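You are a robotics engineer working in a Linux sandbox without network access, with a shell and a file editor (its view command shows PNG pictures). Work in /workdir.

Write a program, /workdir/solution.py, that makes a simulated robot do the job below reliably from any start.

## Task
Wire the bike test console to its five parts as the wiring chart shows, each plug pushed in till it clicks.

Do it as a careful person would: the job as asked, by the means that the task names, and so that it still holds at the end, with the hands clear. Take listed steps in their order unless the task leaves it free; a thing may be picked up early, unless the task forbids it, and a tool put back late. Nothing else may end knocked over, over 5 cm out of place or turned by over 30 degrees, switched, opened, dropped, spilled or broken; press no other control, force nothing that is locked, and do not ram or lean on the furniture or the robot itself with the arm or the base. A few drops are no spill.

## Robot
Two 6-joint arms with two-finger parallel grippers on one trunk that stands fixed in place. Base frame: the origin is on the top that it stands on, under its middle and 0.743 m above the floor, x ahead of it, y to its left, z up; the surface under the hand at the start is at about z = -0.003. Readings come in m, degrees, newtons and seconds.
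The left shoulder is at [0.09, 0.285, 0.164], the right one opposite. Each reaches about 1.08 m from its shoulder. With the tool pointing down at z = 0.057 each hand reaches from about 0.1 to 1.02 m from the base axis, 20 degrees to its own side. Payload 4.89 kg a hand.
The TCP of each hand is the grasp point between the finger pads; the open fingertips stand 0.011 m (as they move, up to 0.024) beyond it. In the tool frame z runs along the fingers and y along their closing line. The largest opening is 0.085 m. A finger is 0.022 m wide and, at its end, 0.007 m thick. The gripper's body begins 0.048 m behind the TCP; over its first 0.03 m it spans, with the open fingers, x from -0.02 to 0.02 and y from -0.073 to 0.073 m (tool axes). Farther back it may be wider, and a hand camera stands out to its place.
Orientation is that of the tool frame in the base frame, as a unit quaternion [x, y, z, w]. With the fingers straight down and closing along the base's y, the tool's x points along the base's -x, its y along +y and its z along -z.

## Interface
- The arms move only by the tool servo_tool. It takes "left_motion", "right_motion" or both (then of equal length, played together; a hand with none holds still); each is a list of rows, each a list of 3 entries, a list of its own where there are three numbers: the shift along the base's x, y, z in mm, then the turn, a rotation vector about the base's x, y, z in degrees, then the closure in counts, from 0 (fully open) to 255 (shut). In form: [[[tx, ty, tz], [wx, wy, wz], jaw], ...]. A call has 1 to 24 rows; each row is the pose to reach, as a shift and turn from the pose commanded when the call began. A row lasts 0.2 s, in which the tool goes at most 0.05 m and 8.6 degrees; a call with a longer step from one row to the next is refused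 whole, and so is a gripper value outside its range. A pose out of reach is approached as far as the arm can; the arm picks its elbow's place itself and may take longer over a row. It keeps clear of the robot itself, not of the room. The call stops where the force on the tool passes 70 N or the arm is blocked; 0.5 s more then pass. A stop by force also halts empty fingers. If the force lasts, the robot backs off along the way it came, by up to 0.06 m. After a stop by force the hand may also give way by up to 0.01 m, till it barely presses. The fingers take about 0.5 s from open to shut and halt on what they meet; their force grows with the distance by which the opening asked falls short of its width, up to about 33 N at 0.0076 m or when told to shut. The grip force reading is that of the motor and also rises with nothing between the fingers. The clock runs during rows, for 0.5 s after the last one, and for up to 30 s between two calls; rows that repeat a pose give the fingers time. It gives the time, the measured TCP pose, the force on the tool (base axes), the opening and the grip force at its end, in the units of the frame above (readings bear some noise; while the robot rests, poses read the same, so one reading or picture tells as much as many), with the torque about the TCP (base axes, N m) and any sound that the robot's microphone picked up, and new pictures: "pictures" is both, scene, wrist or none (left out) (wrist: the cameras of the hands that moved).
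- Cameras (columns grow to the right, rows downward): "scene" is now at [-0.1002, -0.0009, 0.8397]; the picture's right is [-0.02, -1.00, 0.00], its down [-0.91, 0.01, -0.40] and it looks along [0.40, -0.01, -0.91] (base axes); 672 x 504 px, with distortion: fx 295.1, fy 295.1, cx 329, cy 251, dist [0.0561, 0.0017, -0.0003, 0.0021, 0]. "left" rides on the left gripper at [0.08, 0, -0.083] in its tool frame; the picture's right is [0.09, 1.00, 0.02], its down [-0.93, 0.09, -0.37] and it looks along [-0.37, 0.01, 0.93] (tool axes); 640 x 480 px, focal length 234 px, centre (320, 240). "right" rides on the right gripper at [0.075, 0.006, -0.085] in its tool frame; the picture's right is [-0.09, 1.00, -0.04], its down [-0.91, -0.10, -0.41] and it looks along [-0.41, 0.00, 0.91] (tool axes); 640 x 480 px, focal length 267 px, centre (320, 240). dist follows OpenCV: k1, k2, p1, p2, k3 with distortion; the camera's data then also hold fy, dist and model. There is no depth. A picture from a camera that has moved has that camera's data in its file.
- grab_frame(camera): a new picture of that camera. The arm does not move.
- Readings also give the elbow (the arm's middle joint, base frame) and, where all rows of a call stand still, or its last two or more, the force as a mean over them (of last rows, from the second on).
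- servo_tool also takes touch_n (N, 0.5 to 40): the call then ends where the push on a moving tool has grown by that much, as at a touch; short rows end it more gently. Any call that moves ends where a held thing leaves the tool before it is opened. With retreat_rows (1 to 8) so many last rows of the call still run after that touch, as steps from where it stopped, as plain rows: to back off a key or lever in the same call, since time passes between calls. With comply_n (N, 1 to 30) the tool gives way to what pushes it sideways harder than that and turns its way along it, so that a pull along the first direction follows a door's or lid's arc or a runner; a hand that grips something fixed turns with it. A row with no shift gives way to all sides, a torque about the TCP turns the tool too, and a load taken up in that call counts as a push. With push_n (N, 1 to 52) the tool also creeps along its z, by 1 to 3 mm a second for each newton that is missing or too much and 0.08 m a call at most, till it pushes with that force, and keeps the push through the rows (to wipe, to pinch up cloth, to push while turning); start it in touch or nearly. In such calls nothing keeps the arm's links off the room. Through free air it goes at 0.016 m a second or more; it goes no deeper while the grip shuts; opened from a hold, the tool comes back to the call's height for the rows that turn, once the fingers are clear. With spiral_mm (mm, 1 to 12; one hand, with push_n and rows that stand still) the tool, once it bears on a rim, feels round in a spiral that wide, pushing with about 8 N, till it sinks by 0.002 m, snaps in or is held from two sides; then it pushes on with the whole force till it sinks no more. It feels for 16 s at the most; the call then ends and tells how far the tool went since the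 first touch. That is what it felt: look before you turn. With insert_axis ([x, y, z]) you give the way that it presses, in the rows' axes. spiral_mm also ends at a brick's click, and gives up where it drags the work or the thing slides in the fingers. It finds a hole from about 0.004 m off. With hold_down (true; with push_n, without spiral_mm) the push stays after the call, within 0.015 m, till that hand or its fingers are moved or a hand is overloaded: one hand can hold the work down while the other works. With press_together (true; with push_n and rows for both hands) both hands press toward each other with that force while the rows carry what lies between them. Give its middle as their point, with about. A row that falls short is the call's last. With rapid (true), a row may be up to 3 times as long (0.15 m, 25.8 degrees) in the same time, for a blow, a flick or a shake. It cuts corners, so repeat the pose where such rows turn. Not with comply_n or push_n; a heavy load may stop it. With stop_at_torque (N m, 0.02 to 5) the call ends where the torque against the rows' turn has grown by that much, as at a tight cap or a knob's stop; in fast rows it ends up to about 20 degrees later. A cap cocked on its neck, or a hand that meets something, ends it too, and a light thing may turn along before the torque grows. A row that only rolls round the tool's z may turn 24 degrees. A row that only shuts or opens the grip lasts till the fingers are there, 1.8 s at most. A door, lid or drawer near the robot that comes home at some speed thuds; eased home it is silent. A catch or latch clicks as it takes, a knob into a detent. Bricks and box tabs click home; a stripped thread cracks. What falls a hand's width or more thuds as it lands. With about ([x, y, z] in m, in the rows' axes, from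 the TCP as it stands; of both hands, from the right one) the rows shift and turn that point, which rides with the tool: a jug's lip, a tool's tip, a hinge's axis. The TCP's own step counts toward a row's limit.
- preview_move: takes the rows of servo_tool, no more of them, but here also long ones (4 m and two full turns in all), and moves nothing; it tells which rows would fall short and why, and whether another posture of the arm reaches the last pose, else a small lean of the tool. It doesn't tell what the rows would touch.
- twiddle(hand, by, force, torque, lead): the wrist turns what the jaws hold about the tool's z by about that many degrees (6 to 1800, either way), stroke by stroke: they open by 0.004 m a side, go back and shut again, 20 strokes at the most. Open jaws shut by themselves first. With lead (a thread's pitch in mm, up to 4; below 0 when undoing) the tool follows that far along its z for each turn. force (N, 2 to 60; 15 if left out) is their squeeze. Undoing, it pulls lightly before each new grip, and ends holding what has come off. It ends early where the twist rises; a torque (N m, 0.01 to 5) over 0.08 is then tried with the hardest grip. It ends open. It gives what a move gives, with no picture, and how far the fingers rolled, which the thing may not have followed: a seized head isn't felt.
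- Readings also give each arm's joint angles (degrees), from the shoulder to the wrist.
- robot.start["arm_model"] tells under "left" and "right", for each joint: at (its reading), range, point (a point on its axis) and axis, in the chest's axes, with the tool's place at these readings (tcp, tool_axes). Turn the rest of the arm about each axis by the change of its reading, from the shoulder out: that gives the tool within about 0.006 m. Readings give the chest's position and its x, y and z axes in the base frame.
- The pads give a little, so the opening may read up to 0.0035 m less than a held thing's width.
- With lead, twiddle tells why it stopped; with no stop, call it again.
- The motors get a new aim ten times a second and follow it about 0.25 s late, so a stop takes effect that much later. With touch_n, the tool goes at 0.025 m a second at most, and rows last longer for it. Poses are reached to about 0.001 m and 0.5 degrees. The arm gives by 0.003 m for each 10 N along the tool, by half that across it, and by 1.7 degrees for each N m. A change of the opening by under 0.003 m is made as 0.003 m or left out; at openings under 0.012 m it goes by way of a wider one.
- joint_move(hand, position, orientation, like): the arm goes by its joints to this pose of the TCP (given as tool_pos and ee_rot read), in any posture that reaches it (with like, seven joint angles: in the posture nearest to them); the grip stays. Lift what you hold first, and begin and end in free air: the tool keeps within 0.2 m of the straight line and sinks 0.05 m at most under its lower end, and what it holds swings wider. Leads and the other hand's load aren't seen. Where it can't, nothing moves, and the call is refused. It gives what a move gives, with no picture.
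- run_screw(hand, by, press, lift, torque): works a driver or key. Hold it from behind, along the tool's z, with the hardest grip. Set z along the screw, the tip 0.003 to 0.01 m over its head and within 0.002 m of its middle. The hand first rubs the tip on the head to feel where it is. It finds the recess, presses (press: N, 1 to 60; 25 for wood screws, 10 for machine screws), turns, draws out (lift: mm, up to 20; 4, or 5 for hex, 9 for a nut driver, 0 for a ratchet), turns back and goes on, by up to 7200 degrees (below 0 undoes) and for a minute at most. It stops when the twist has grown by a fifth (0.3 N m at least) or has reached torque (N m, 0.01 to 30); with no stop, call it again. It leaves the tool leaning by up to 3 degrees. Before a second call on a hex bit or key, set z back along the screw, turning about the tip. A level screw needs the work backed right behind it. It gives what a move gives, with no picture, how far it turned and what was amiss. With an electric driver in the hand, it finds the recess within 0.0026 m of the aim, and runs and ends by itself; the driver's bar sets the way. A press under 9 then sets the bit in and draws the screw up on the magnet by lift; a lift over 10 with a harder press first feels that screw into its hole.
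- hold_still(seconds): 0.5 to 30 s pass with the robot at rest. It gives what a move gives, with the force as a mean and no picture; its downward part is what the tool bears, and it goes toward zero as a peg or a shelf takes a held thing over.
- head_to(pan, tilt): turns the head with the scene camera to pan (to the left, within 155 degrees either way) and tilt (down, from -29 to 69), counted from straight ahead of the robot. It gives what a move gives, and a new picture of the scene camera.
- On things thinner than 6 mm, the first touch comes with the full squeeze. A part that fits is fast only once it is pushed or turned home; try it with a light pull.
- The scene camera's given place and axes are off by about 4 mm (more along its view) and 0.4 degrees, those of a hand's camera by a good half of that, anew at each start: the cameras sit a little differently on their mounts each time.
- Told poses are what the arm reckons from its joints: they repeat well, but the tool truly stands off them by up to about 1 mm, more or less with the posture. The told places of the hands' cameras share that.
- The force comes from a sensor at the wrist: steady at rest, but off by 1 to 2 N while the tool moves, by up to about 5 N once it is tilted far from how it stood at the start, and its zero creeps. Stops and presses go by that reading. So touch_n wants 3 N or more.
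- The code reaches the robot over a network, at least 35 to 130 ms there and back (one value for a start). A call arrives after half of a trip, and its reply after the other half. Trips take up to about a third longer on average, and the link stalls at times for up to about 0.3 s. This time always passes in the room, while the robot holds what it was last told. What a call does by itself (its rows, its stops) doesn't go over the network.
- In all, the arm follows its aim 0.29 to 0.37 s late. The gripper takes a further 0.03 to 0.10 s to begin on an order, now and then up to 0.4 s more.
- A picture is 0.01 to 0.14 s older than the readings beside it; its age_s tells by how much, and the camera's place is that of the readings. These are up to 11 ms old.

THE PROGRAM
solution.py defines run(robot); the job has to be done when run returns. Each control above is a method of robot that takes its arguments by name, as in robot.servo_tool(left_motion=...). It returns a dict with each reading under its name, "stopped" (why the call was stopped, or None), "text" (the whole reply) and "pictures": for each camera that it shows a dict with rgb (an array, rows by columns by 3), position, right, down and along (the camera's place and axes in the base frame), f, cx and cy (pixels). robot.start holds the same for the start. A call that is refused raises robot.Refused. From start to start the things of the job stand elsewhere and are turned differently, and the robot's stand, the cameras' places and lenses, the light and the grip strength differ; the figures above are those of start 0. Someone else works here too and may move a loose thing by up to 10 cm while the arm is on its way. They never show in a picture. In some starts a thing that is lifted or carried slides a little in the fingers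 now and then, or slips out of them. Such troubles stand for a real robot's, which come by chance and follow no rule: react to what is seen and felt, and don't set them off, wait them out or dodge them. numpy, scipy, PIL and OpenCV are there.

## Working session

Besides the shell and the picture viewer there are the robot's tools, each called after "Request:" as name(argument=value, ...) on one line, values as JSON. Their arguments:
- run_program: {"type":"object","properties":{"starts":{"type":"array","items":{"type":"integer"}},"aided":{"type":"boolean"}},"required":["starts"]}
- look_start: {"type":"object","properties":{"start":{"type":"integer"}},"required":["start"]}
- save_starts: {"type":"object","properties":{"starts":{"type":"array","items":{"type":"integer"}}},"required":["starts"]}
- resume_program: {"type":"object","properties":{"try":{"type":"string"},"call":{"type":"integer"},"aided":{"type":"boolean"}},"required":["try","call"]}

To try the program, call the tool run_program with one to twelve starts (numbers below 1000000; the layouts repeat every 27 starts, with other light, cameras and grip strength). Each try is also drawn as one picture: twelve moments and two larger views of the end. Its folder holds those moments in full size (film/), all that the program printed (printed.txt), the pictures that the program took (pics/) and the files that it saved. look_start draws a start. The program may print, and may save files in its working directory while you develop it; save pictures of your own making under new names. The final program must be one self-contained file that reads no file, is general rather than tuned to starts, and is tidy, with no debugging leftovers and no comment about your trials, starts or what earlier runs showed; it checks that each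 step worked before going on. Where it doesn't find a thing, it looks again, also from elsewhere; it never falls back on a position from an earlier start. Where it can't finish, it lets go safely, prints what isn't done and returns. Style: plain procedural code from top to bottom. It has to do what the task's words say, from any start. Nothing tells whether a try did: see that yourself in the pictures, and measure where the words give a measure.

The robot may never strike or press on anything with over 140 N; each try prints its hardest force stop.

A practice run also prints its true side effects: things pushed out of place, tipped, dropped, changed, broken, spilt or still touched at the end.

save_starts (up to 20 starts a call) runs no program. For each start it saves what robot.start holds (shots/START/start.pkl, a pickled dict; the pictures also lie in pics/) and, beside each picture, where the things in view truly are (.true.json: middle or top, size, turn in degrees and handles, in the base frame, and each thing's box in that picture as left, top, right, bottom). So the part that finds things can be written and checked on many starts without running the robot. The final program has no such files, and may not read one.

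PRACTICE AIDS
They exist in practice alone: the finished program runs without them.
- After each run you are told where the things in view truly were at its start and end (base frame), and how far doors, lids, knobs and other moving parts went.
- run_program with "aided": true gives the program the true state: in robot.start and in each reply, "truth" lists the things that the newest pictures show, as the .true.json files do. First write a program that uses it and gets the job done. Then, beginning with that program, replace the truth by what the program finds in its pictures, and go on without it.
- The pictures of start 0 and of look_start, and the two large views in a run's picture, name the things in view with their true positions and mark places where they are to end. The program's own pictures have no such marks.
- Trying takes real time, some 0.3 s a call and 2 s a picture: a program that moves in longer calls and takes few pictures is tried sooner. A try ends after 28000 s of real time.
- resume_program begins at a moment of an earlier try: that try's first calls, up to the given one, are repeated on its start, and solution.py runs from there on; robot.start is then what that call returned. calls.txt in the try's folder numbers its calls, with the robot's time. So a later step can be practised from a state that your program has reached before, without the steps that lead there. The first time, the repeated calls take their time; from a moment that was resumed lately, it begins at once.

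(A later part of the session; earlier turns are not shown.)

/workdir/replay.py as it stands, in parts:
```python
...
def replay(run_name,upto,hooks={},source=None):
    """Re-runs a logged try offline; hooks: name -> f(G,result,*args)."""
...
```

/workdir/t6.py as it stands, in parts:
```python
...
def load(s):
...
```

```bash
cd /workdir && cat parts/50_plan.py parts/60_act.py parts/70_run.py tail.py
```

```text
# ---------------------------------------------------------------- planning holds

def clutter(job, ground, plug):
    """For each cell of a map, how high the things there stand, leaving out one plug."""
    points, heights = ground["points"], np.zeros(ground["seen"].shape)
    along, aside, _ = np.moveaxis(local(plug["pose"], points), -1, 0)
    half = plug_size(job, plug["colour"], "width") / 2
    body = (np.abs(along) < 13 * MM) & (np.abs(aside) < half - 2 * MM)
    outline = np.zeros(ground["view"]["rgb"].shape[:2], np.uint8)
    for solid in plug_solids(KINDS[plug["colour"]], job["scale"]):
        corners = project(ground["view"], placed(plug["pose"], solid))
        cv2.fillConvexPoly(outline, cv2.convexHull(np.rint(corners).astype(np.int32)), 1)
    itself = sample(cv2.dilate(outline, np.ones((5, 5))), project(ground["view"], points)) > 0
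    itself |= (along > -16 * MM) & (along < 32 * MM) & (np.abs(aside) < half + 1.5 * MM)
    for colour, cover in ground["cover"].items():
        cord = cv2.morphologyEx((cover > 0.5).astype(np.uint8), cv2.MORPH_OPEN, np.ones((2, 2))) > 0
        level = np.full(heights.shape, 4.5 * MM)
        for socket in job["seated"]:
            if job["colours"][socket] == colour:
                away = np.linalg.norm(points - on_rail(job, 0, SOCKET_PLACES[socket], 0)[:3], axis=2)
                level = np.maximum(level, np.interp(away, [0.05, 0.14], [0.045, 0]))
        if colour != plug["colour"] and (cord & body).sum() > 12:
            level[np.hypot(along, aside) < 35 * MM] += HEIGHT
            heights[cord & body] = HEIGHT + 4 * MM
        heights = np.maximum(heights, level * (cord & ~itself))
    for other in ground["plugs"]:
        if other is not plug:
            along, aside, _ = np.moveaxis(local(other["pose"], points), -1, 0)
            width, nose = plug_size(job, other["colour"], "width"), plug_size(job, other["colour"], "nose")
            slim = 6 * MM if KINDS[other["colour"]] == "block" else 3 * MM
            heights[(along > -28 * MM) & (along < BODY / 2 + nose) &
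                    (np.abs(aside) < np.where(np.abs(along) < BODY / 2, width / 2, slim))] += 9 * MM
    return heights


def elbow_room(ground, heights, hold):
    """How far the nearest thing that stands higher than the fingertips lies from the open fingers of a hold."""
    along, aside, _ = np.abs(local(hold["at"], ground["points"][heights > hold["tips"]])).T
    room = np.maximum(along - PAD_HALF - 0.3 * hold["width"], aside - hold["gap"] / 2 - PAD_THICK)
    return min(room, default=1.0)


def body_hold(job, plug, along, tips, play):
    """A hold of a plug by its sides: where, how wide it is there, the opening and the fingertips' height."""
    width = plug_size(job, plug["colour"], "width")
    return {"at": np.r_[placed(plug["pose"], [along, 0, 0]), plug["pose"][3], 0, 0], "width": width,
            "gap": width + play, "tips": tips}


def plugging_hold(job, ground, plug):
    """The hold in which a plug can be pushed home, or None if there is no room for the fingers."""
    heights = clutter(job, ground, plug)
    tip = placed(plug["pose"], [BODY / 2 + plug_size(job, plug["colour"], "nose"), 0, 0])
    behind, left, _ = local(job["rail"], tip)
    if behind > -8 * MM and abs(left) < 0.44:
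        return None
    holds = [body_hold(job, plug, along * MM, tips * MM, play * MM)
             for tips, play in ((1, 11), (1, 6)) for along in (-3.5, -8)]
    return next((hold for hold in holds if elbow_room(ground, heights, hold) > 0.5 * MM), None)


def shifting_holds(job, ground, plug):
    """Holds on a plug or on its cord that would do to lay it elsewhere, best first."""
    heights = clutter(job, ground, plug)
    rated = []
    for along in (0, -6, 6, -12, 12, -17, 17):
        for tips in (1, 5.5):
            hold = body_hold(job, plug, along * MM, tips * MM, 6 * MM)
            rated.append((min(elbow_room(ground, heights, hold) / MM, 2.5) - 0.04 * abs(along) - 0.05 * tips, hold))
    trail = follow_cord(ground, plug["colour"], nudged(np.r_[plug["pose"][:4], 0, 0], ahead=-22 * MM))
    for pose in trail:
        heights[(np.linalg.norm(ground["points"][..., :2] - pose[:2], axis=2) < 5 * MM) &
                (ground["cover"][plug["colour"]] > 0.3)] = 0
    for i in range(3, len(trail) - 2):
        chord = trail[i - 2] - trail[i + 2]
        at = np.r_[np.mean(trail[i - 2:i + 3], 0)[:3], np.arctan2(chord[1], chord[0]), 0, 0]
        hold = {"at": at, "width": 3.5 * MM, "gap": 14 * MM, "tips": 0.5 * MM}
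        rated.append((min(elbow_room(ground, heights, hold) / MM, 2.5) - 1 - 0.06 * i, hold))
    return [hold for _, hold in sorted(rated, key=lambda pair: -pair[0])]


def grip_pose(job, hand, hold, lean, roll=0.0, turn=0.0):
    """The hand's pose for a hold; its lowest corner is as high over the table as the hold asks."""
    yaw = job["rail"][3] + wrap(hold["at"][3] + turn - job["rail"][3])
    ahead, left, up = attitude(yaw, lean, roll).T
    low = SHUT_TIP * up[2] + PAD_HALF * abs(ahead[2]) + (hold["gap"] / 2 + PAD_THICK) * abs(left[2])
    rise = job["table"][hand] + hold["tips"] + low - hold["at"][2]
    return np.r_[hold["at"][:3] + up * rise / up[2], yaw, lean, roll]


def pose_with(point, place, yaw, lean, roll=0.0):
    """The pose that brings a point of the hand to a place."""
    return np.r_[place - attitude(yaw, lean, roll) @ point, yaw, lean, roll]


def carrying_way(job, hand, start, end):
    """A low way for a held plug from above one pose to above another, clear of the rig and in reach, or None."""
    height = job["table"][hand] + 0.088
    for lane in (0, 0.07, 0.1, 0.14):
        ends = [at_least(pose, height) for pose in (start, end)]
        backs = [pose - np.r_[heading(job["rail"][3])[0], 0, 0, 0] * max(0, local(job["rail"], pose[:3])[0] + lane)
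                 for pose in ends]
        way = [ends[0], *backs, ends[1]] if lane else ends
        if clear_of_rig(job, path_through(way[0], way[1:], 15 * MM), 20 * MM) and in_reach(job, hand, way):
            return way
    return None


def plugging_plan(job, hand, plug, hold, socket):
    """A grip, and a roll at the socket, with which a hand can both take a plug and push it home, or None."""
    rolls = (0,) if KINDS[plug["colour"]] == "block" else (0, 25, -25)
    for roll in np.array(rolls) * DEG:
        for lean in np.array([8, 15, 3]) * DEG:
            grip = grip_pose(job, hand, hold, lean)
            front = local(grip, nudged(plug["pose"], ahead=BODY * job["scale"] / 2)[:3])
            home = pose_with(front, job["sockets"][hand][socket], job["rail"][3], lean, roll)
            before = nudged(home, ahead=-40 * MM)
            if (clear_of_rig(job, [grip, home], hold["gap"]) and in_reach(job, hand, [nudged(grip, up=0.05), grip])
                    and in_reach(job, hand, [before, home]) and carrying_way(job, hand, grip, before)):
                return {"lean": lean, "roll": roll}
    return None


def free_places(job, ground, plug, inward):
    """Poses near by at which a plug would lie free for the fingers, best first; inward ones if that is asked."""
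    taken = (clutter(job, ground, plug) > 0) | ~ground["seen"]
    for pose in follow_cord(ground, plug["colour"], nudged(np.r_[plug["pose"][:4], 0, 0], ahead=-22 * MM))[:8]:
        taken &= np.linalg.norm(ground["points"][..., :2] - pose[:2], axis=2) > 5 * MM
    room = ndimage.distance_transform_edt(~taken) * ground["step"]
    yaw = plug["pose"][3] + np.clip(wrap(job["rail"][3] - plug["pose"][3]), -100 * DEG, 100 * DEG)
    points = ground["points"][::5, ::5].reshape(-1, 3)
    free = np.min([on_map(ground, room, points + along * heading(yaw)[0]) + extra
                   for along, extra in ((-0.014, 0), (0.006, 0), (0.026, 0.012))], 0)
    behind = local(job["rail"], points)[:, 0]
    cost = (12 * np.clip(0.028 - free, 0, None) + np.linalg.norm(points - plug["pose"][:3], axis=1)
            + 10 * np.clip(behind + 0.075, 0, None) + 4 * np.clip(0.22 - points[:, 0], 0, None)
            + 3 * np.clip(0.02 - np.linalg.norm(points - plug["pose"][:3], axis=1), 0, None)
            + 1.8 * inward * np.clip(np.abs(points[:, 1]) - 0.15, 0, None))
    for socket in job["seated"]:
        if job["colours"][socket] == plug["colour"]:
            away = np.linalg.norm(points - on_rail(job, 0, SOCKET_PLACES[socket], 0)[:3], axis=1)
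            cost += 20 * np.clip(away - SLACK_SPAN + 0.05, 0, None)
    places = []
    while len(places) < 5:
        places.append(np.r_[points[cost.argmin()], yaw, 0, 0])
        cost[np.linalg.norm(points - places[-1][:3], axis=1) < 0.03] = np.inf
    return places


# ---------------------------------------------------------------- handling plugs

def holds_on(job, hand, width):
    return -2.5 * MM < finger_gap(job, hand) - width < 1.2 * MM


def let_go(job, hand, gap):
    set_gap(job, hand, gap)
    job["lay_down"] = None
    move(job, hand, [nudged(job["aim"][hand], up=0.04)], pace=20 * MM)


def lay_down(job, hand, pose, gap):
    """Lays the held end of a lead on the table, with the hand at a pose."""
    way = carrying_way(job, hand, job["aim"][hand], pose)
    if way and move(job, hand, way, pace=5 * MM, touch_n=5):
        move(job, hand, [nudged(pose, up=1.5 * MM)], pace=5 * MM, touch_n=5)
    else:
        move(job, hand, [np.r_[job["aim"][hand][:2], pose[2] + 6 * MM, job["aim"][hand][3:]]], pace=3 * MM, touch_n=4)
    let_go(job, hand, gap)


def hover(job, hand, ground, plug, hold, grip):
    """Looks at a plug again from just above its grip. Returns its pose by both looks, or None if it has been moved."""
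    job["gap"][hand] = max(hold["gap"], 30 * MM)
    if not fly(job, hand, nudged(grip, up=0.055), look=True):
        return None
    pose, shares = fit_plug([ground["view"], hand_view(job, hand)], plug["colour"], job["scale"], plug["pose"],
                            (5, 5, 2, 8, 6, 4))
    return pose if shares[1] > 0.35 else None


def take(job, hand, hold, grip):
    """Lowers the open fingers round a hold and shuts them. Tells whether they have just that between them."""
    job["gap"][hand] = hold["gap"]
    move(job, hand, [nudged(grip, up=18 * MM)], pace=13 * MM)
    unloaded = force(job, hand)[2]
    if move(job, hand, [grip], pace=3 * MM, touch_n=4) and force(job, hand)[2] - unloaded < 4:
        set_gap(job, hand, 0)
        if holds_on(job, hand, hold["width"]):
            job["lay_down"] = (hand, grip, hold["gap"])
            return True
    let_go(job, hand, hold["gap"])
    return False


def shift_plug(job, hand, ground, plug, inward, skip):
    """Lays a plug where the fingers can get at it, passing over the first skip ways to hold it."""
    places = free_places(job, ground, plug, inward)
    holds = shifting_holds(job, ground, plug)
    for hold in holds[min(3 * skip, len(holds) // 2):][:12]:
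        turn = np.pi * (abs(wrap(hold["at"][3] - job["rail"][3])) > 110 * DEG)
        grips = [grip_pose(job, hand, hold, lean * DEG, roll * DEG, turn)
                 for lean, roll in ((0, 0), (-12, 0), (15, 0), (-25, 0), (25, 0), (0, 12), (0, -12))]
        grip = next((grip for grip in grips if clear_of_rig(job, [grip], hold["gap"])
                     and in_reach(job, hand, [nudged(grip, up=0.05), grip])), None)
        for place in places if grip is not None else ():
            flat = np.r_[plug["pose"][:2], place[2], plug["pose"][3], 0, 0]
            end = np.r_[placed(place, local(flat, grip[:3])), grip[3] + wrap(place[3] - flat[3]), grip[4:]]
            if clear_of_rig(job, [end], hold["gap"]) and in_reach(job, hand, [end]) and carrying_way(job, hand, grip, end):
                if hover(job, hand, ground, plug, hold, grip) is None and hold["width"] > 10 * MM:
                    return False
                if not take(job, hand, hold, grip):
                    return False
                lay_down(job, hand, end, hold["gap"])
                return True
    return False


def check_held(job, hand, held, spread):
    """Measures how the plug sits in the fingers. Tells whether it is still fit to be pushed home."""
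    pose = measured(job, hand)
    view = seen_from(hand_view(job, hand), placed(pose, held["middle"]), attitude(*pose[3:]) @ attitude(0, -held["lean"]))
    slip, (share,) = fit_plug([view], held["colour"], job["scale"], held["slip"], spread)
    held["slip"] = slip
    return share > 0.3 and np.abs(slip[:3]).max() < 4 * MM and abs(slip[4]) < 8 * DEG


def home_pose(job, held, socket, roll):
    """The hand's pose at which the held plug is fully in a socket."""
    nose = plug_size(job, held["colour"], "nose")
    tip = held["middle"] + attitude(0, -held["lean"]) @ placed(held["slip"], [BODY * job["scale"] / 2 + nose, 0, 0])
    yaw = job["rail"][3]
    return pose_with(tip, socket + nose * heading(yaw)[0], yaw, held["lean"] - held["slip"][4], roll)


def push(job, hand, home, nose):
    """Pushes the held plug straight toward home, giving way sideways. Tells whether it clicked, missed or stuck."""
    axes, unloaded = attitude(home[3]), force(job, hand)
    aim, clicked = nudged(home, ahead=2.5 * MM - nose), False
    for _ in range(16):
        move(job, hand, [aim], pace=2.5 * MM, pressing=True)
        load = (force(job, hand) - unloaded) @ axes
        short = (home[:3] - measured(job, hand)[:3]) @ axes[:, 0]
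        if clicked and (-load[0] > 22 or (-load[0] > 12 and short < MM)):
            break
        clicked = clicked or bool(re.search(r"heard:.*(snap|click)", job["reply"]["text"]))
        if not clicked and short > nose - 2.2 * MM and -load[0] > 11:
            return "missed"
        if -load[0] > 50 or job["reply"]["stopped"]:
            break
        give = np.clip(load[1:] / 5, -1, 1) * MM
        aim = nudged(aim, 2.5 * MM, *give)
    return "clicked" if clicked else "stuck"


def insert(job, hand, home, nose):
    """Pushes the held plug into the socket, feeling round for it if need be. Tells whether it clicked."""
    for left, up in ((0, 0), (0, 1.8), (0, -1.8), (1.8, 0), (-1.8, 0), (0, 3.6), (0, -3.6)):
        trial = nudged(home, 0, left * MM, up * MM)
        before = nudged(trial, ahead=-nose - 4 * MM)
        move(job, hand, [before], pace=8 * MM)
        outcome = push(job, hand, trial, nose)
        if outcome == "clicked":
            move(job, hand, [np.r_[measured(job, hand)[:3], home[3:]]], pace=5 * MM, pressing=True)
            return True
        move(job, hand, [before], pace=5 * MM)
        if outcome == "stuck" or finger_gap(job, hand) < 8 * MM:
            break
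    return False


def plug_in(job, hand, ground, plug, hold, plan, socket):
    """Takes a plug, carries it to its socket and pushes it home. Tells whether it clicked."""
    colour, lean = plug["colour"], plan["lean"]
    nose = plug_size(job, colour, "nose")
    pose = hover(job, hand, ground, plug, hold, grip_pose(job, hand, hold, lean))
    if pose is None:
        return False
    hold = dict(hold, at=np.r_[placed(pose, local(plug["pose"], hold["at"][:3])), pose[3], 0, 0])
    grip = grip_pose(job, hand, hold, lean)
    if not take(job, hand, hold, grip):
        return False
    held = {"colour": colour, "lean": lean, "middle": local(measured(job, hand), pose[:3]) * [1, 0, 1],
            "slip": np.zeros(6)}
    hole = job["sockets"][hand][socket]
    if (move(job, hand, [nudged(grip, up=0.03)], pace=10 * MM, look=True)
            and check_held(job, hand, held, (1, 0.2, 0.5, 0.5, 4, 1))):
        before = nudged(home_pose(job, held, hole, plan["roll"]), ahead=-nose - 24 * MM)
        way = carrying_way(job, hand, grip, before)
        if (way and move(job, hand, way + [before], pace=5 * MM, look=True, touch_n=5)
                and holds_on(job, hand, hold["width"]) and check_held(job, hand, held, (0.7, 0.1, 0.7, 0.3, 2, 1))):
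            home = home_pose(job, held, hole, plan["roll"])
            if clear_of_rig(job, [home], hold["width"], 0) and insert(job, hand, home, nose):
                let_go(job, hand, hold["width"] + 9 * MM)
                return True
    if finger_gap(job, hand) > 2 * MM:
        lay_down(job, *job["lay_down"])
    else:
        let_go(job, hand, hold["gap"])
    return False


# ---------------------------------------------------------------- the job

def open_sockets(job, colour):
    """The sockets that a lead has yet to be plugged into, from left to right."""
    sockets = [i for i in range(10) if job["colours"][i] == colour and i not in job["seated"]]
    return sorted(sockets, key=lambda i: -SOCKET_PLACES[i])


def setbacks(job, colour, place):
    return sum(past == colour and distance(there, place) < 0.02 for past, there in job["setbacks"])


def next_plug(job):
    """Looks over the table and picks what to plug in next: its colour, its rough pose and its socket."""
    view = make_view(job["robot"].grab_frame(camera="scene")["pictures"]["scene"])
    ground = table_map(job, view, on_rail(job, -0.17, 0, HEIGHT / 2)[:3], (0.25, 0.68), 2 * MM)
    spots = {colour: plug_spots(ground, colour, job["scale"]) for colour in KINDS if open_sockets(job, colour)}
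    loose = [(colour, pose) for colour in spots for _, pose in spots[colour][:len(open_sockets(job, colour))]]
    choices = []
    for colour, pose in loose:
        sockets = open_sockets(job, colour)
        others = [(past, there, local(job["rail"], there[:3])) for past, there in loose if there is not pose]
        left = local(job["rail"], pose[:3])[1]
        cost = 1.5 * any(distance(there, pose) < 0.028 for _, there, _ in others)
        socket = sockets[0]
        for _, mate, (_, mate_left, _) in [other for other in others if other[0] == colour]:
            socket = sockets[int(left < mate_left)]
            cost += 2.5 * ((SOCKET_PLACES[socket] - mate_left) * (left - mate_left) < 0)
            if distance(mate, on_rail(job, 0, SOCKET_PLACES[socket], 0)) > SLACK_SPAN:
                socket = min(sockets, key=lambda i: abs(SOCKET_PLACES[i] - mate_left))
        part = SOCKET_PLACES[socket % 5 + 5]
        for past, _, (behind, aside, _) in others:
            cost += 1.0 * (past != colour and behind > -0.16 and abs(aside - SOCKET_PLACES[socket]) < 0.05)
            cost += 3.0 * (0.15 < aside / part < 1.2 and SOCKET_PLACES[job["colours"].index(past) + 5] * part < 0)
        choices.append((cost, colour, pose, socket))
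    for colour in spots:
        doubtful = [(9 - score, pose) for score, pose in spots[colour][len(open_sockets(job, colour)):]]
        doubtful += [(12, on_rail(job, behind, left, 0)) for behind in (-0.07, -0.19)
                     for left in (0, 0.18, -0.18, 0.36, -0.36)]
        choices += [(cost, colour, pose, open_sockets(job, colour)[0]) for cost, pose in doubtful]
    return min(choices, key=lambda choice: choice[0] + 2 * setbacks(job, choice[1], choice[2]))[1:]


def pick_hand(job, colour, pose, socket):
    """The hand that can take a plug to its socket, else one that can at least shift it."""
    middle = (pose[1] + on_rail(job, 0, SOCKET_PLACES[socket], 0)[1]) / 2
    hands = sorted(job["sockets"], key=lambda hand: -SIDE[hand] * middle, reverse=setbacks(job, colour, pose) % 3 == 2)
    plug = {"colour": colour, "pose": pose}
    hold = body_hold(job, plug, -3.5 * MM, MM, 6 * MM)
    for hand in hands:
        if plugging_plan(job, hand, plug, hold, socket):
            return hand
    return next((hand for hand in hands if in_reach(job, hand, [grip_pose(job, hand, hold, 0)])), hands[0])


def work_on(job, hand, colour, place, socket):
    """Plugs in the plug that lies at a place, first laying it free if need be. Tells whether that got anywhere."""
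    if not sight_socket(job, hand, socket):
        return False
    shifted_it = False
    for _ in range(3):
        ground = look_down(job, hand, place)
        plugs = [plug for plug in ground["plugs"] if plug["colour"] == colour]
        if not plugs:
            break
        plug = min(plugs, key=lambda plug: distance(plug["pose"], place) - 0.03 * plug["share"])
        far_off, place = distance(plug["pose"], place) > 0.04, plug["pose"]
        if far_off:
            continue
        hold = plugging_hold(job, ground, plug)
        plan = plugging_plan(job, hand, plug, hold or body_hold(job, plug, -3.5 * MM, MM, 6 * MM), socket)
        tries = setbacks(job, colour, place)
        if hold and plan and (shifted_it or tries % 3 != 2):
            if plug_in(job, hand, ground, plug, hold, plan, socket):
                job["seated"].add(socket)
                return True
            return False
        if shifted_it:
            break
        return shift_plug(job, hand, ground, plug, plan is None, tries)
    return shifted_it


def wire_up(job):
    for hand in HANDS:
        park(job, hand)
    if not find_rig(job):
        return
    for hand in HANDS:
        prepare(job, hand)
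    for _ in range(30 if job["sockets"] else 0):
        if len(job["seated"]) == 10:
            return
        colour, place, socket = next_plug(job)
        hand = pick_hand(job, colour, place, socket)
        if not work_on(job, hand, colour, place, socket):
            job["setbacks"].append((colour, place))
        park(job, hand)


def run(robot):
    job = {"robot": robot, "reply": robot.start, "gap": dict.fromkeys(HANDS, WIDE), "mount": {}, "surveys": {},
           "sockets": {}, "sighted": {}, "table": {}, "seated": set(), "setbacks": [], "lay_down": None}
    job["aim"] = {hand: measured(job, hand) for hand in HANDS}
    wire_up(job)
    print("not done:", sorted(set(range(10)) - job["seated"]))


# ==== development harness ====
import pickle as _pk, traceback as _tb, time as _tm
np.set_printoptions(precision=1, suppress=True, linewidth=200, floatmode="fixed")
_LOG, _OUT, _J = [], [], {}
def _say(*a):
    r = _J.get("job", {}).get("reply", {})
    _OUT.append(f"[{len(_LOG)} t{r.get('clock', 0):.0f}] " + " ".join(str(x) for x in a))
    if _J.get("echo"): print(_OUT[-1])
class _Rec:
    def __init__(s, robot): s.r = robot; s.start = robot.start; s.Refused = robot.Refused
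    def __getattr__(s, name):
        def call(**kw):
            r = getattr(s.r, name)(**kw)
            q = dict(r); q["pictures"] = {c: dict(p, rgb=cv2.imencode(".png", np.asarray(p["rgb"], np.uint8))[1]) for c, p in (r.get("pictures") or {}).items()}
            _LOG.append((name, kw, q))
            if r.get("truth") and r.get("pictures"): _J["truth"] = r["truth"]
            heard = re.findall(r"heard:.*", r.get("text", ""))
            if r.get("stopped") or [h for h in heard if "snap" not in h]: _say("  !!", name, str(r.get("stopped"))[:150], heard)
            return r
        return call
def _rl(job, p): return np.r_[local(job["rail"], p[:3]) / MM, wrap(p[3] - job["rail"][3]) / DEG, np.array(p[4:]) / DEG]
def _sp(p): return np.r_[p[:3] / MM, p[3:] / DEG]
def _terr(job, colour, p):
    T = [t for t in _J.get("truth", []) if t["name"] == colour + " plug"]
    if not T or p is None: return ""
    c = placed(p, [plug_size(job, colour, "nose") / 2, 0, 0]); t = min(T, key=lambda t: np.linalg.norm(c - t["centre"]))
    return f"err {(c - t['centre']) @ attitude(p[3]) / MM} tilt {t.get('tilt')}"
def _wrap(name, after):
    if name not in globals(): return
    f = globals()[name]
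    def g(*a, **k):
        if isinstance(a[0], dict) and "robot" in a[0]: _J["job"] = a[0]
        n = len(_LOG); r = f(*a, **k); _J["n0"] = n
        try: after(r, *a, **k)
        except Exception as e: _say("harness", name, repr(e))
        return r
    globals()[name] = g
def _push(r, job, hand, home, nose, *a):
    A = attitude(home[3]); s = ""
    for n, kw, q in _LOG[_J["n0"]:]:
        d = (np.array(q[hand + "_tool_pos"]) - home[:3]) @ A / MM; F = np.array(q[hand + "_contact_force"]) @ A
        s += f" {d[0]:.1f}/{-F[0]:.0f}" + ("*" if "snap" in q["text"] else "")
    _say("    push", r, s, "side", d[1:], F[1:])
def _held(r, job, hand, held, *a):
    pose = measured(job, hand); s = ""
    if local(job["rail"], pose[:3])[0] > -0.075 and abs(wrap(pose[3] - job["rail"][3])) < 0.03:
        S = job["sockets"][hand]; i = np.linalg.norm(S - pose[:3], axis=1).argmin()
        h = hole_in(hand_view(job, hand), S[i], job["rail"][3], SOCKET_KINDS[i], 3 * MM)
        if h is not None: s = f"hole {((h - S[i]) @ attitude(job['rail'][3]) / MM)[1:]}"
    p = np.r_[placed(pose, held["middle"] + attitude(0, -held["lean"]) @ held["slip"][:3]), pose[3], pose[4] - held["lean"] + held["slip"][4], pose[5]]
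    _say("    held", r, _sp(held["slip"]), np.round(_J["share"], 2).tolist(), _terr(job, held["colour"], p), s)
_wrap("fit_plug", lambda r, *a, **k: _J.update(share=r[1]))
_wrap("rail_in", lambda r, *a: _say("rail", _sp(r[0]), round(float(r[1]), 2)))
_wrap("chart_in", lambda r, *a: _say("chart", r))
_wrap("mount_error", lambda r, *a: _say("mount", _sp(r[0]), round(r[1], 2)))
_wrap("fit_sockets", lambda r, job, h: _say("sockets", h, r, _sp(job["rail"]), round(job.get("scale", 0), 3), job["sighted"].get(h)))
_wrap("pick_hand", lambda r, job, c, p, s: _say("NEXT", c, _rl(job, p)[[0, 1, 3]], "->", s, r))
_wrap("look_down", lambda r, job, h, p: _say("  look", [(q["colour"][0], *np.round(_rl(job, q["pose"])[[0, 1, 3]]).astype(int).tolist(), round(float(q["share"]), 2)) for q in r["plugs"] if distance(q["pose"], p) < 0.06]))
_wrap("plugging_hold", lambda r, *a: r is None and _say("  no room"))
_wrap("hover", lambda r, job, h, g, plug, hold, grip: _say("    hover", None if r is None else np.r_[(r[2] - job["table"][h]) / MM, r[4:] / DEG], np.round(_J["share"], 2).tolist(), _terr(job, plug["colour"], r)))
_wrap("take", lambda r, job, h, hold, grip: _say("    take", r, "lean", round(grip[4] / DEG), "w/gap/tips", np.array([hold["width"], hold["gap"], hold["tips"]]) / MM, "read", [round(q[h + "_finger_gap"] / MM, 1) for _, _, q in _LOG[_J["n0"]:]][1:3], "Fz", [q[h + "_contact_force"][2] for _, _, q in _LOG[_J["n0"]:]][:3]))
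_wrap("check_held", _held)
_wrap("push", _push)
_wrap("shift_plug", lambda r, *a: _say("  SHIFT", r if r is None or isinstance(r, bool) else "ok"))
_wrap("plug_in", lambda r, *a: _say("  PLUG", r))
_wrap("seat_gap", lambda r, job, h, s, *a: _say("  seat", h, s, None if r is None else round(r / MM, 1), np.round(_J["share"], 2).tolist()))
_run = run
def run(robot):
    try: _run(_Rec(robot))
    except Exception: _say(_tb.format_exc()); print("CRASH", _tb.format_exc()[-300:])
    if _J.get("echo") is None:
        open("trace.txt", "w").write("\n".join(_OUT) + "\n")
        _pk.dump(({k: v for k, v in robot.start.items() if k != "pictures"}, _LOG), open("log.pkl", "wb"))
```

```bash
cd /workdir && ls . runs shots view | head -150 && cat replay.py t14.py pics.py scenes.py
```

```text
.:
base0.py
build.sh
collect.py
crop.py
dev.py
exp.py
main.py
mont.py
parts
pics
pics.py
replay.py
runs
scenes.py
shots
solution.py
src
start0
t1.py
t10.py
t11.py
t12.py
t13.py
t14.py
t2.py
t3.py
t4.py
t5.py
t6.py
t7.py
t8.py
t9.py
tail.py
view

runs:
002_start0
003_start0
004_start0
005_start0
006_start0
007_start0
007_start1
007_start10
007_start4
007_start5
007_start8
008_start0
009_start1
010_start1
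011_start10
011_start4

shots:
0
1
10
11
12
13
2
3
4
5
6
7
8
9

view:
a.png
b.png
held9.pkl
jobs7.pkl
import pickle,sys,os
def replay(run_name,upto,hooks={},source=None):
    """Re-runs a logged try offline; hooks: name -> f(G,result,*args)."""
    G={}; exec(open(source or f'runs/{run_name}/solution.py').read(),G); G['_J']['echo']=False
    st,log=pickle.load(open(f'runs/{run_name}/log.pkl','rb')); cv2=G['cv2']
    class End(BaseException): pass
    class R:
        start=dict(st,pictures={}); Refused=type('Refused',(Exception,),{}); n=0
        def __getattr__(s,name):
            def call(**kw):
                if R.n>=min(upto,len(log)): raise End
                n,k,q=log[R.n]; R.n+=1
                if n!=name: print('diverged at',R.n,n,name); raise End
                G['_LOG'].append(log[R.n-1])
                if q.get('truth') and q['pictures']: G['_J']['truth']=q['truth']
                return dict(q,pictures={c:dict(p,rgb=cv2.imdecode(p['rgb'],1)) for c,p in q['pictures'].items()})
            return call
    for name,f in hooks.items():
        def mk(orig,f):
            def g(*a,**k): r=orig(*a,**k); f(G,r,*a); return r
            return g
        G[name]=mk(G[name],f)
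    try: G['_run'](R())
    except End: pass
    return G
import pickle,time
exec(open('main.py').read())
def fly(*a,**k): return True
def jobs():
  for s in (0,1,4,5,8,10):
    yaw,c,log=pickle.load(open(f'runs/007_start{s}/log.pkl','rb'))
    job={"reply":log[0][2],"gap": dict.fromkeys(HANDS, WIDE), "mount": {}, "surveys": {},"sockets": {}, "sighted": {}, "table": {}, "seated": set(), "setbacks": [], "lay_down": None}
    v=make_view(log[0][2]['pictures']['scene']); job['rail'],_=rail_in(v); job['colours']=chart_in(job,v)*2
    for h in HANDS:
        job['mount'][h]=np.zeros(6); job['surveys'][h]=[]
        for t,hh,r in log:
            if hh!=h: continue
            job['reply']=r
            if t=='open': p=measured(job,h); job['mount'][h]=mount_error(seen_from(hand_view(job,h),p[:3],tool_axes(p)),finger_gap(job,h))[0]
            if t=='survey': job['surveys'][h].append(hand_view(job,h))
        fit_sockets(job,h)
    job['surveys']={}
    yield s,job,[x for x in log if x[0] in('top','scene')]
import os
if not os.path.exists('view/jobs7.pkl'): pickle.dump(list(jobs()),open('view/jobs7.pkl','wb'))
def draw(g):
    im=sample(g['view']['rgb'],project(g['view'],g['points'])); im=(im*140/np.median(im)).clip(0,255).astype(np.uint8)
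    cell=lambda p:tuple(np.rint((p[:3]-g['corner'])@g['axes']).astype(int))
    for p in g['plugs']:
        cv2.circle(im,cell(p['pose']),3,(255,0,255),-1)
        for q in p['trail'][::2]: cv2.circle(im,cell(q),0,(0,0,0),-1)
        for col in KINDS:
            if col!=p['colour']:
                for i,top in crossings(g,p,col): cv2.circle(im,cell(p['trail'][i]),8 if top else 11,{'r':(255,0,0),'b':(0,0,255),'y':(255,255,0),'g':(0,255,0),'w':(255,255,255)}[(p['colour'] if top else col)[0]],1)
    return im
if __name__=='__main__':
  ims=[]
  for s,job,log in pickle.load(open('view/jobs7.pkl','rb')):
    for t,h,r in (log[2],log[4]):
        job['reply']=r; t0=time.time(); g=look_down(job,h,hand_view(job,h)['position']+0.03*heading(job['rail'][3])[0])
        print(s,h,round(time.time()-t0,1),[(p['colour'][0],len(p['trail']),''.join(f"{c[0]}{i}{'+' if t else '-'}" for c in KINDS if c!=p['colour'] for i,t in crossings(g,p,c))) for p in g['plugs']])
        ims.append(draw(g)[60:340][::-1,::-1,::-1])
  cv2.imwrite('view/a.png',np.vstack([np.hstack(ims[i:i+3]) for i in range(0,12,3)]))
import sys,pickle,cv2,numpy as np
# usage: pics.py run cols scale n|a-b ...   (call numbers as in trace.txt)
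st,log=pickle.load(open(f'runs/{sys.argv[1]}/log.pkl','rb')); cols,sc=int(sys.argv[2]),float(sys.argv[3]); ims=[]
for a in sys.argv[4:]:
    a=[int(x) for x in a.split('-')]
    for n in range(a[0],min(len(log),a[-1])+1):
        for c,p in log[n-1][2]['pictures'].items():
            im=cv2.imdecode(p['rgb'],1)[...,::-1]
            im=im[150:420,155:515] if c=='scene' else im[::-1,::-1]
            im=cv2.resize(im,(int(640*sc),int(480*sc)),interpolation=cv2.INTER_CUBIC if sc>=1 or c=='scene' else cv2.INTER_AREA); cv2.putText(im,f'{n} {c}',(4,14),0,0.5,(0,255,255),1); ims.append(im)
while len(ims)%cols: ims.append(ims[0]*0)
cv2.imwrite('view/a.png',np.vstack([np.hstack(ims[i:i+cols]) for i in range(0,len(ims),cols)]))
import sys,glob,cv2,numpy as np
# usage: scenes.py run cols idx...
F=sorted(glob.glob(f'runs/{sys.argv[1]}/pics/*scene.png'),key=lambda f:int(f.split('/')[-1].split('_')[0]))[2:]; cols=int(sys.argv[2])
idx=[int(a) for a in sys.argv[3:]] or range(len(F)); ims=[]
for i in idx:
    im=cv2.resize(cv2.imread(F[i])[200:380,165:505],None,fx=4.5/cols,fy=4.5/cols,interpolation=cv2.INTER_CUBIC); cv2.putText(im,f'{i}',(4,16),0,0.6,(0,255,255),1); ims.append(im)
while len(ims)%cols: ims.append(ims[0]*0)
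cv2.imwrite('view/a.png',np.vstack([np.hstack(ims[i:i+cols]) for i in range(0,len(ims),cols)])); print(len(F))
```

View /workdir/start0/pics/000_scene.png

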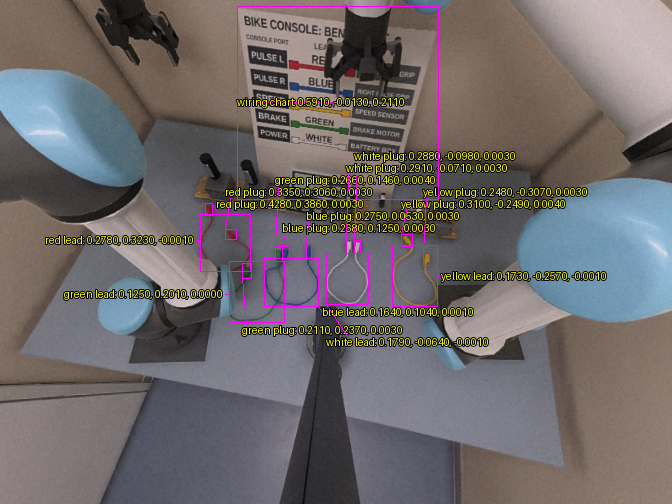

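View /workdir/view/a.png

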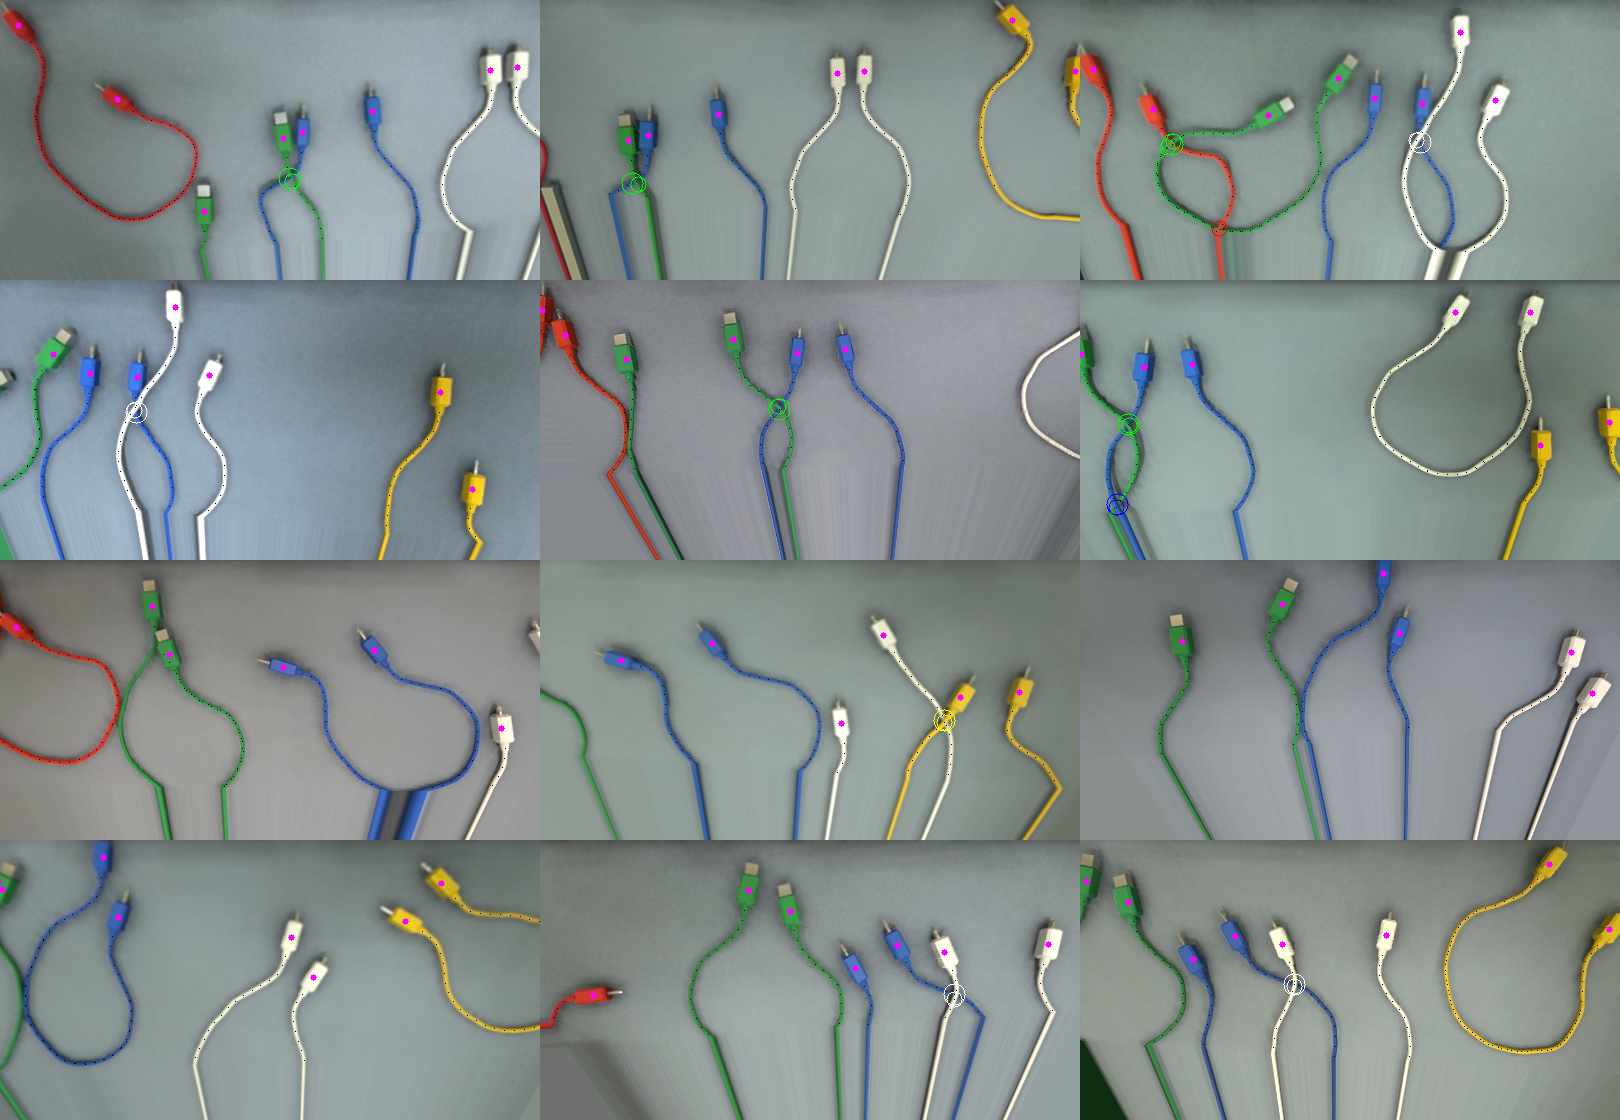

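```bash
cd /workdir && cp view/a.png view/t14.png && sed 's#view/a.png#view/b.png#' scenes.py > scenesb.py && python3 scenesb.py 009_start1 3 0 1 2 3 4 5 6 7 8 9 10 11
```

```text
30
```

View /workdir/view/b.png

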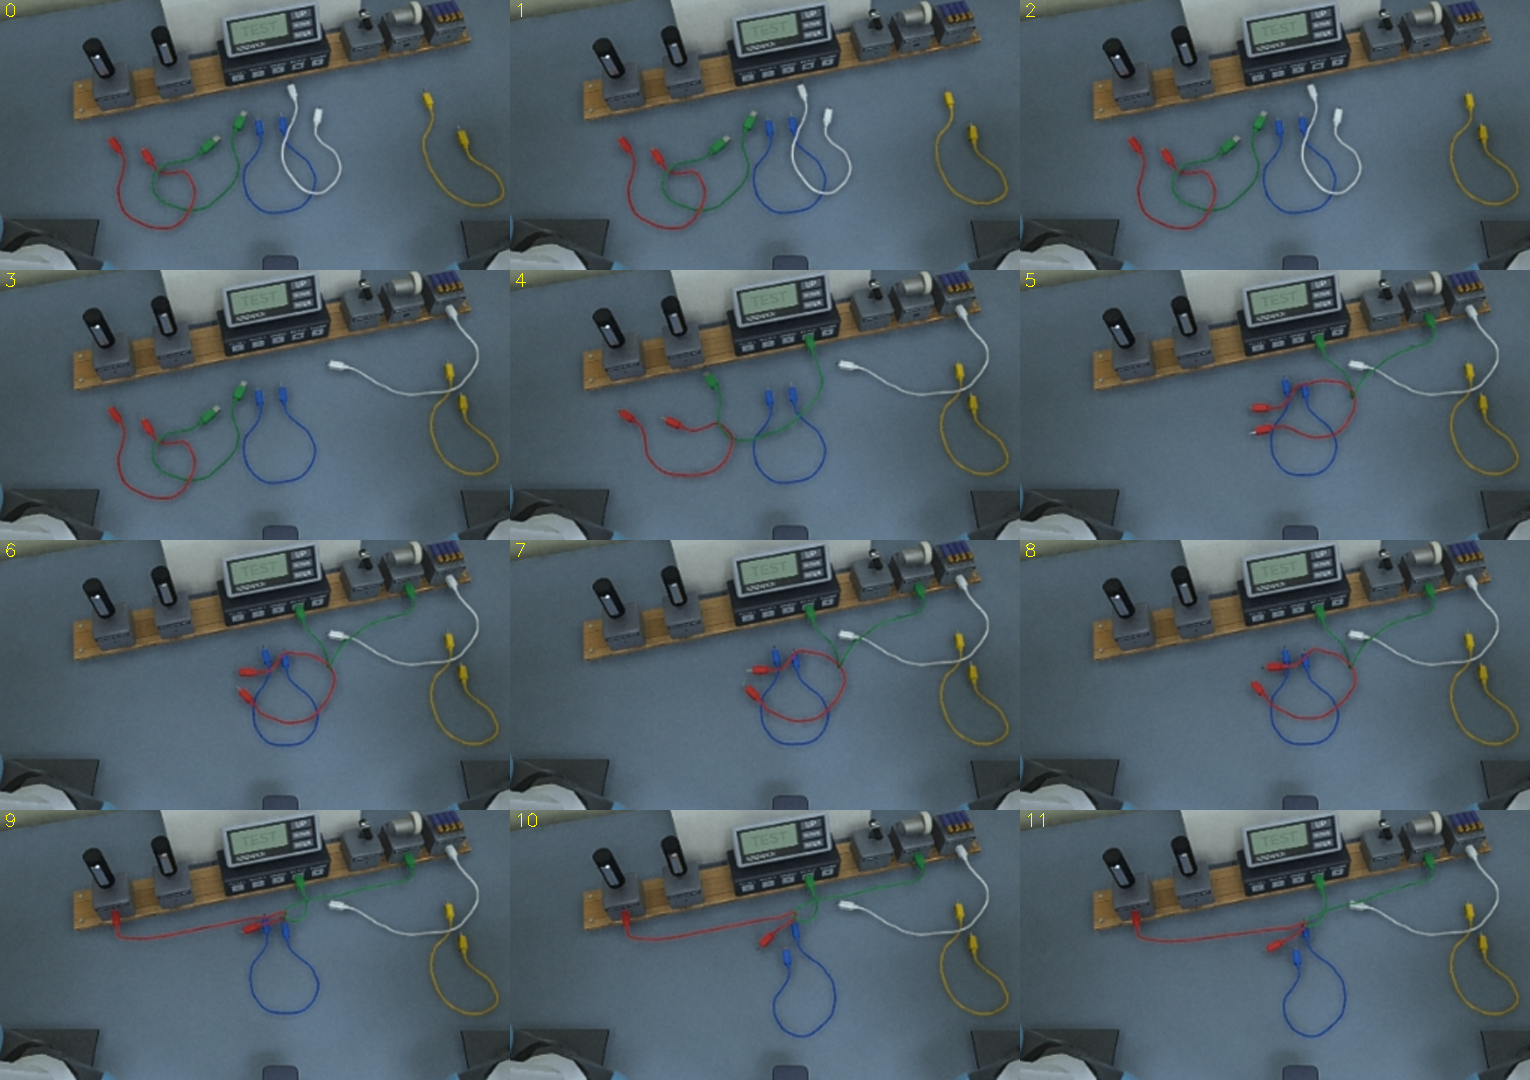

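```bash
cd /workdir && cp -r parts src/parts_v1 && cat t13.py | head -40; python3 - <<'E'
import json,glob,numpy as np,pickle
for s in (0,1,2,3):
    T=json.load(open(glob.glob(f'shots/{s}/pics/*scene.true.json')[0])); T=T if isinstance(T,list) else T.get('things',T)
    print(s,[(t['name'][0],t['size']) for t in T if 'plug' in t['name']][::2])
print([t for t in T if 'plug' in t['name']][0]); print([t['name'] for t in T])
st,log=pickle.load(open('runs/009_start1/log.pkl','rb'))
print([q['text'] for n,k,q in log if n=='preview_move' and 'short' in q['text']][:2])
print([q['text'][:300] for n,k,q in log if n=='servo_tool' and ('short' in q['text'] or q['stopped'])][:4])
E
```

```text
import pickle
exec(open('main.py').read())
H,V=pickle.load(open('view/held9.pkl','rb')); ims=[]
for v,pose,held,sc,tr in H[:2]+H[4:10]:
    view=seen_from(v, placed(pose, held["middle"]), attitude(*pose[3:]) @ attitude(0, -held["lean"]))
    P,N,E,n=plug_edges(view,held['colour'],np.zeros(6),plug_solids(KINDS[held['colour']],sc),3)
    c=project(view,np.zeros(3)).astype(int)-[24,48]; k=4
    im=cv2.resize(v['rgb'][c[1]:c[1]+90,c[0]:c[0]+48],None,fx=k,fy=k,interpolation=cv2.INTER_CUBIC); im=(255*(im.clip(0,255)/255)**0.7).astype(np.uint8)
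    for p in project(view,plug_outline(view,np.zeros(6),plug_solids(KINDS[held['colour']],sc))[0]): cv2.circle(im,tuple(((p-c+0.5)*k).astype(int)),1,(255,0,255),-1)
    for p in E: cv2.circle(im,tuple(((p-c+0.5)*k).astype(int)),1,(255,255,0),-1)
    ims.append(im[::-1,::-1,::-1])
cv2.imwrite('view/b.png',np.hstack(ims))
0 [('r', [0.013, 0.013, 0.042]), ('b', [0.013, 0.013, 0.042]), ('y', [0.013, 0.013, 0.042]), ('g', [0.016, 0.013, 0.041]), ('w', [0.013, 0.013, 0.037])]
1 [('r', [0.014, 0.014, 0.043]), ('b', [0.014, 0.014, 0.043]), ('y', [0.014, 0.014, 0.043]), ('g', [0.017, 0.014, 0.042]), ('w', [0.014, 0.014, 0.039])]
2 [('r', [0.014, 0.014, 0.043]), ('b', [0.014, 0.014, 0.043]), ('y', [0.014, 0.014, 0.043]), ('g', [0.017, 0.014, 0.042]), ('w', [0.014, 0.014, 0.039])]
3 [('r', [0.014, 0.014, 0.043]), ('b', [0.014, 0.014, 0.043]), ('y', [0.014, 0.014, 0.043]), ('g', [0.017, 0.014, 0.042]), ('w', [0.014, 0.014, 0.039])]
{'name': 'red plug', 'centre': [0.348, 0.459, 0.005], 'size': [0.014, 0.014, 0.043], 'yaw': -42.0, 'tilt': 90, 'foot_top_z': [-0.002, 0.011], 'box': [230, 226, 238, 238]}
['red lead', 'red plug', 'red plug', 'blue lead', 'blue plug', 'blue plug', 'yellow lead', 'yellow plug', 'yellow plug', 'green lead', 'green plug', 'green plug', 'white lead', 'white plug', 'white plug', 'wiring chart']
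["left hand would fall short: row 1 (row 1: the arm would meet the robot's body; short by 0.015 m and 1.0 degrees; another posture of the arm reaches the last pose)", "left hand would fall short: row 1 (row 1: the arm would meet the robot's body; short by 0.012 m and 1.0 degrees; another posture of the arm reaches the last pose)"]
['clock: 405.6\nleft_tool_pos: [0.3228, 0.0506, 0.0819]\nleft_ee_rot: [0.706, 0.708, 0.001, 0.003]\nleft_contact_force: [2.3, -1.0, -1.2]\nleft_moment: [-0.06, 0.08, 0.05]\nleft_finger_gap: 0.0135\nleft_grip_force: 35.8\nleft_joint angles: [37.4, 5.6, 0.0, 126.6, 132.5, 90.1, -52.4]\nleft_elbow: [0.089, 0.388', 'clock: 433.9\nleft_tool_pos: [0.3128, 0.0461, 0.0818]\nleft_ee_rot: [-0.672, 0.741, -0.001, 0.002]\nleft_contact_force: [1.7, -1.2, -1.9]\nleft_moment: [-0.02, -0.03, 0.08]\nleft_finger_gap: 0.0135\nleft_grip_force: 35.5\nleft_joint angles: [38.8, 5.4, 0.0, 126.8, 132.4, 90.2, 123.2]\nleft_elbow: [0.0872, 0', 'clock: 456.8\nleft_tool_pos: [0.3237, 0.051, 0.0307]\nleft_ee_rot: [0.757, -0.653, 0.0, -0.001]\nleft_contact_force: [0.4, 0.2, 0.5]\nleft_moment: [-0.02, 0.0, 0.0]\nleft_finger_gap: 0.0195\nleft_grip_force: 0.0\nleft_joint angles: [37.3, 12.1, 0.0, 129.4, 141.6, 90.1, 135.7]\nleft_elbow: [0.1272, 0.3601, 0', 'clock: 685.8\nleft_tool_pos: [0.2989, 0.1802, 0.6196]\nleft_ee_rot: [0.0, 1.0, 0.002, -0.002]\nleft_contact_force: [0.3, 0.5, -1.1]\nleft_moment: [-0.08, 0.06, 0.0]\nleft_finger_gap: 0.0225\nleft_grip_force: 0.0\nleft_joint angles: [21.9, -8.7, 0.0, 53.5, 44.6, 90.1, 21.9]\nleft_elbow: [-0.002, 0.4371, 0.58']
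```

```bash
cd /workdir && cat > t15.py <<'E'
from replay import *
import numpy as np
D=[];V=[]
def mv(G,r,job,hand,poses,*a):
    q=G['_LOG'][-1]
    now=G['measured'](job,hand,job['aim'][hand][3]); D.append((bool(q[2]['pictures']),r,*((now-job['aim'][hand])*[1e3,1e3,1e3,57.3,57.3,57.3])))
def fp(G,r,views,colour,scale,guess,spread,*a):
    if len(views)==2 and min(r[1])>0.6: V.append(([dict(v,rgb=v['rgb'].astype(np.uint8)) for v in views],colour,scale,r[0],G['_J']['truth']))
G=replay('009_start1',900,{'move':mv,'fit_plug':fp})
D=np.array(D); np.set_printoptions(precision=2,suppress=True)
L=D[D[:,0]==1]; print(len(L),L[:,2:].mean(0),L[:,2:].std(0),np.abs(L[:,2:]).max(0))
print(L[::8,2:])
pickle.dump(V,open('view/hover9.pkl','wb')); print(len(V))
E
time python3 t15.py
```

```text
not done: [0, 1, 2, 7]
82 [-0.25 -0.08  0.03 -0.01 -0.05  0.00] [0.56 0.46 0.46 0.19 0.13 0.22] [3.43 1.25 2.76 1.00 0.44 1.60]
[[-0.05 -0.27 -0.10  0.10  0.20 -0.25]
 [ 0.22  0.20  0.13  0.06 -0.07  0.08]
 [-0.40  0.08 -0.34  0.13 -0.05 -0.03]
 [-0.55 -0.14  0.06 -0.33 -0.20  0.00]
 [-0.51 -0.08  0.43 -0.26  0.06 -0.11]
 [-0.58 -0.02  0.13  0.08 -0.16  0.06]
 [-0.60  0.60 -0.27  0.10 -0.30 -0.16]
 [-0.66 -0.45 -0.34 -0.16  0.07  0.01]
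 [ 0.00  0.00  0.00  0.00  0.00  0.00]
 [-0.16 -0.75  0.33  0.08  0.06  0.03]
 [-0.46 -0.91 -0.27 -0.03 -0.16  0.05]]
30
real	0m35.020s
user	0m33.648s
sys	0m1.466s
```

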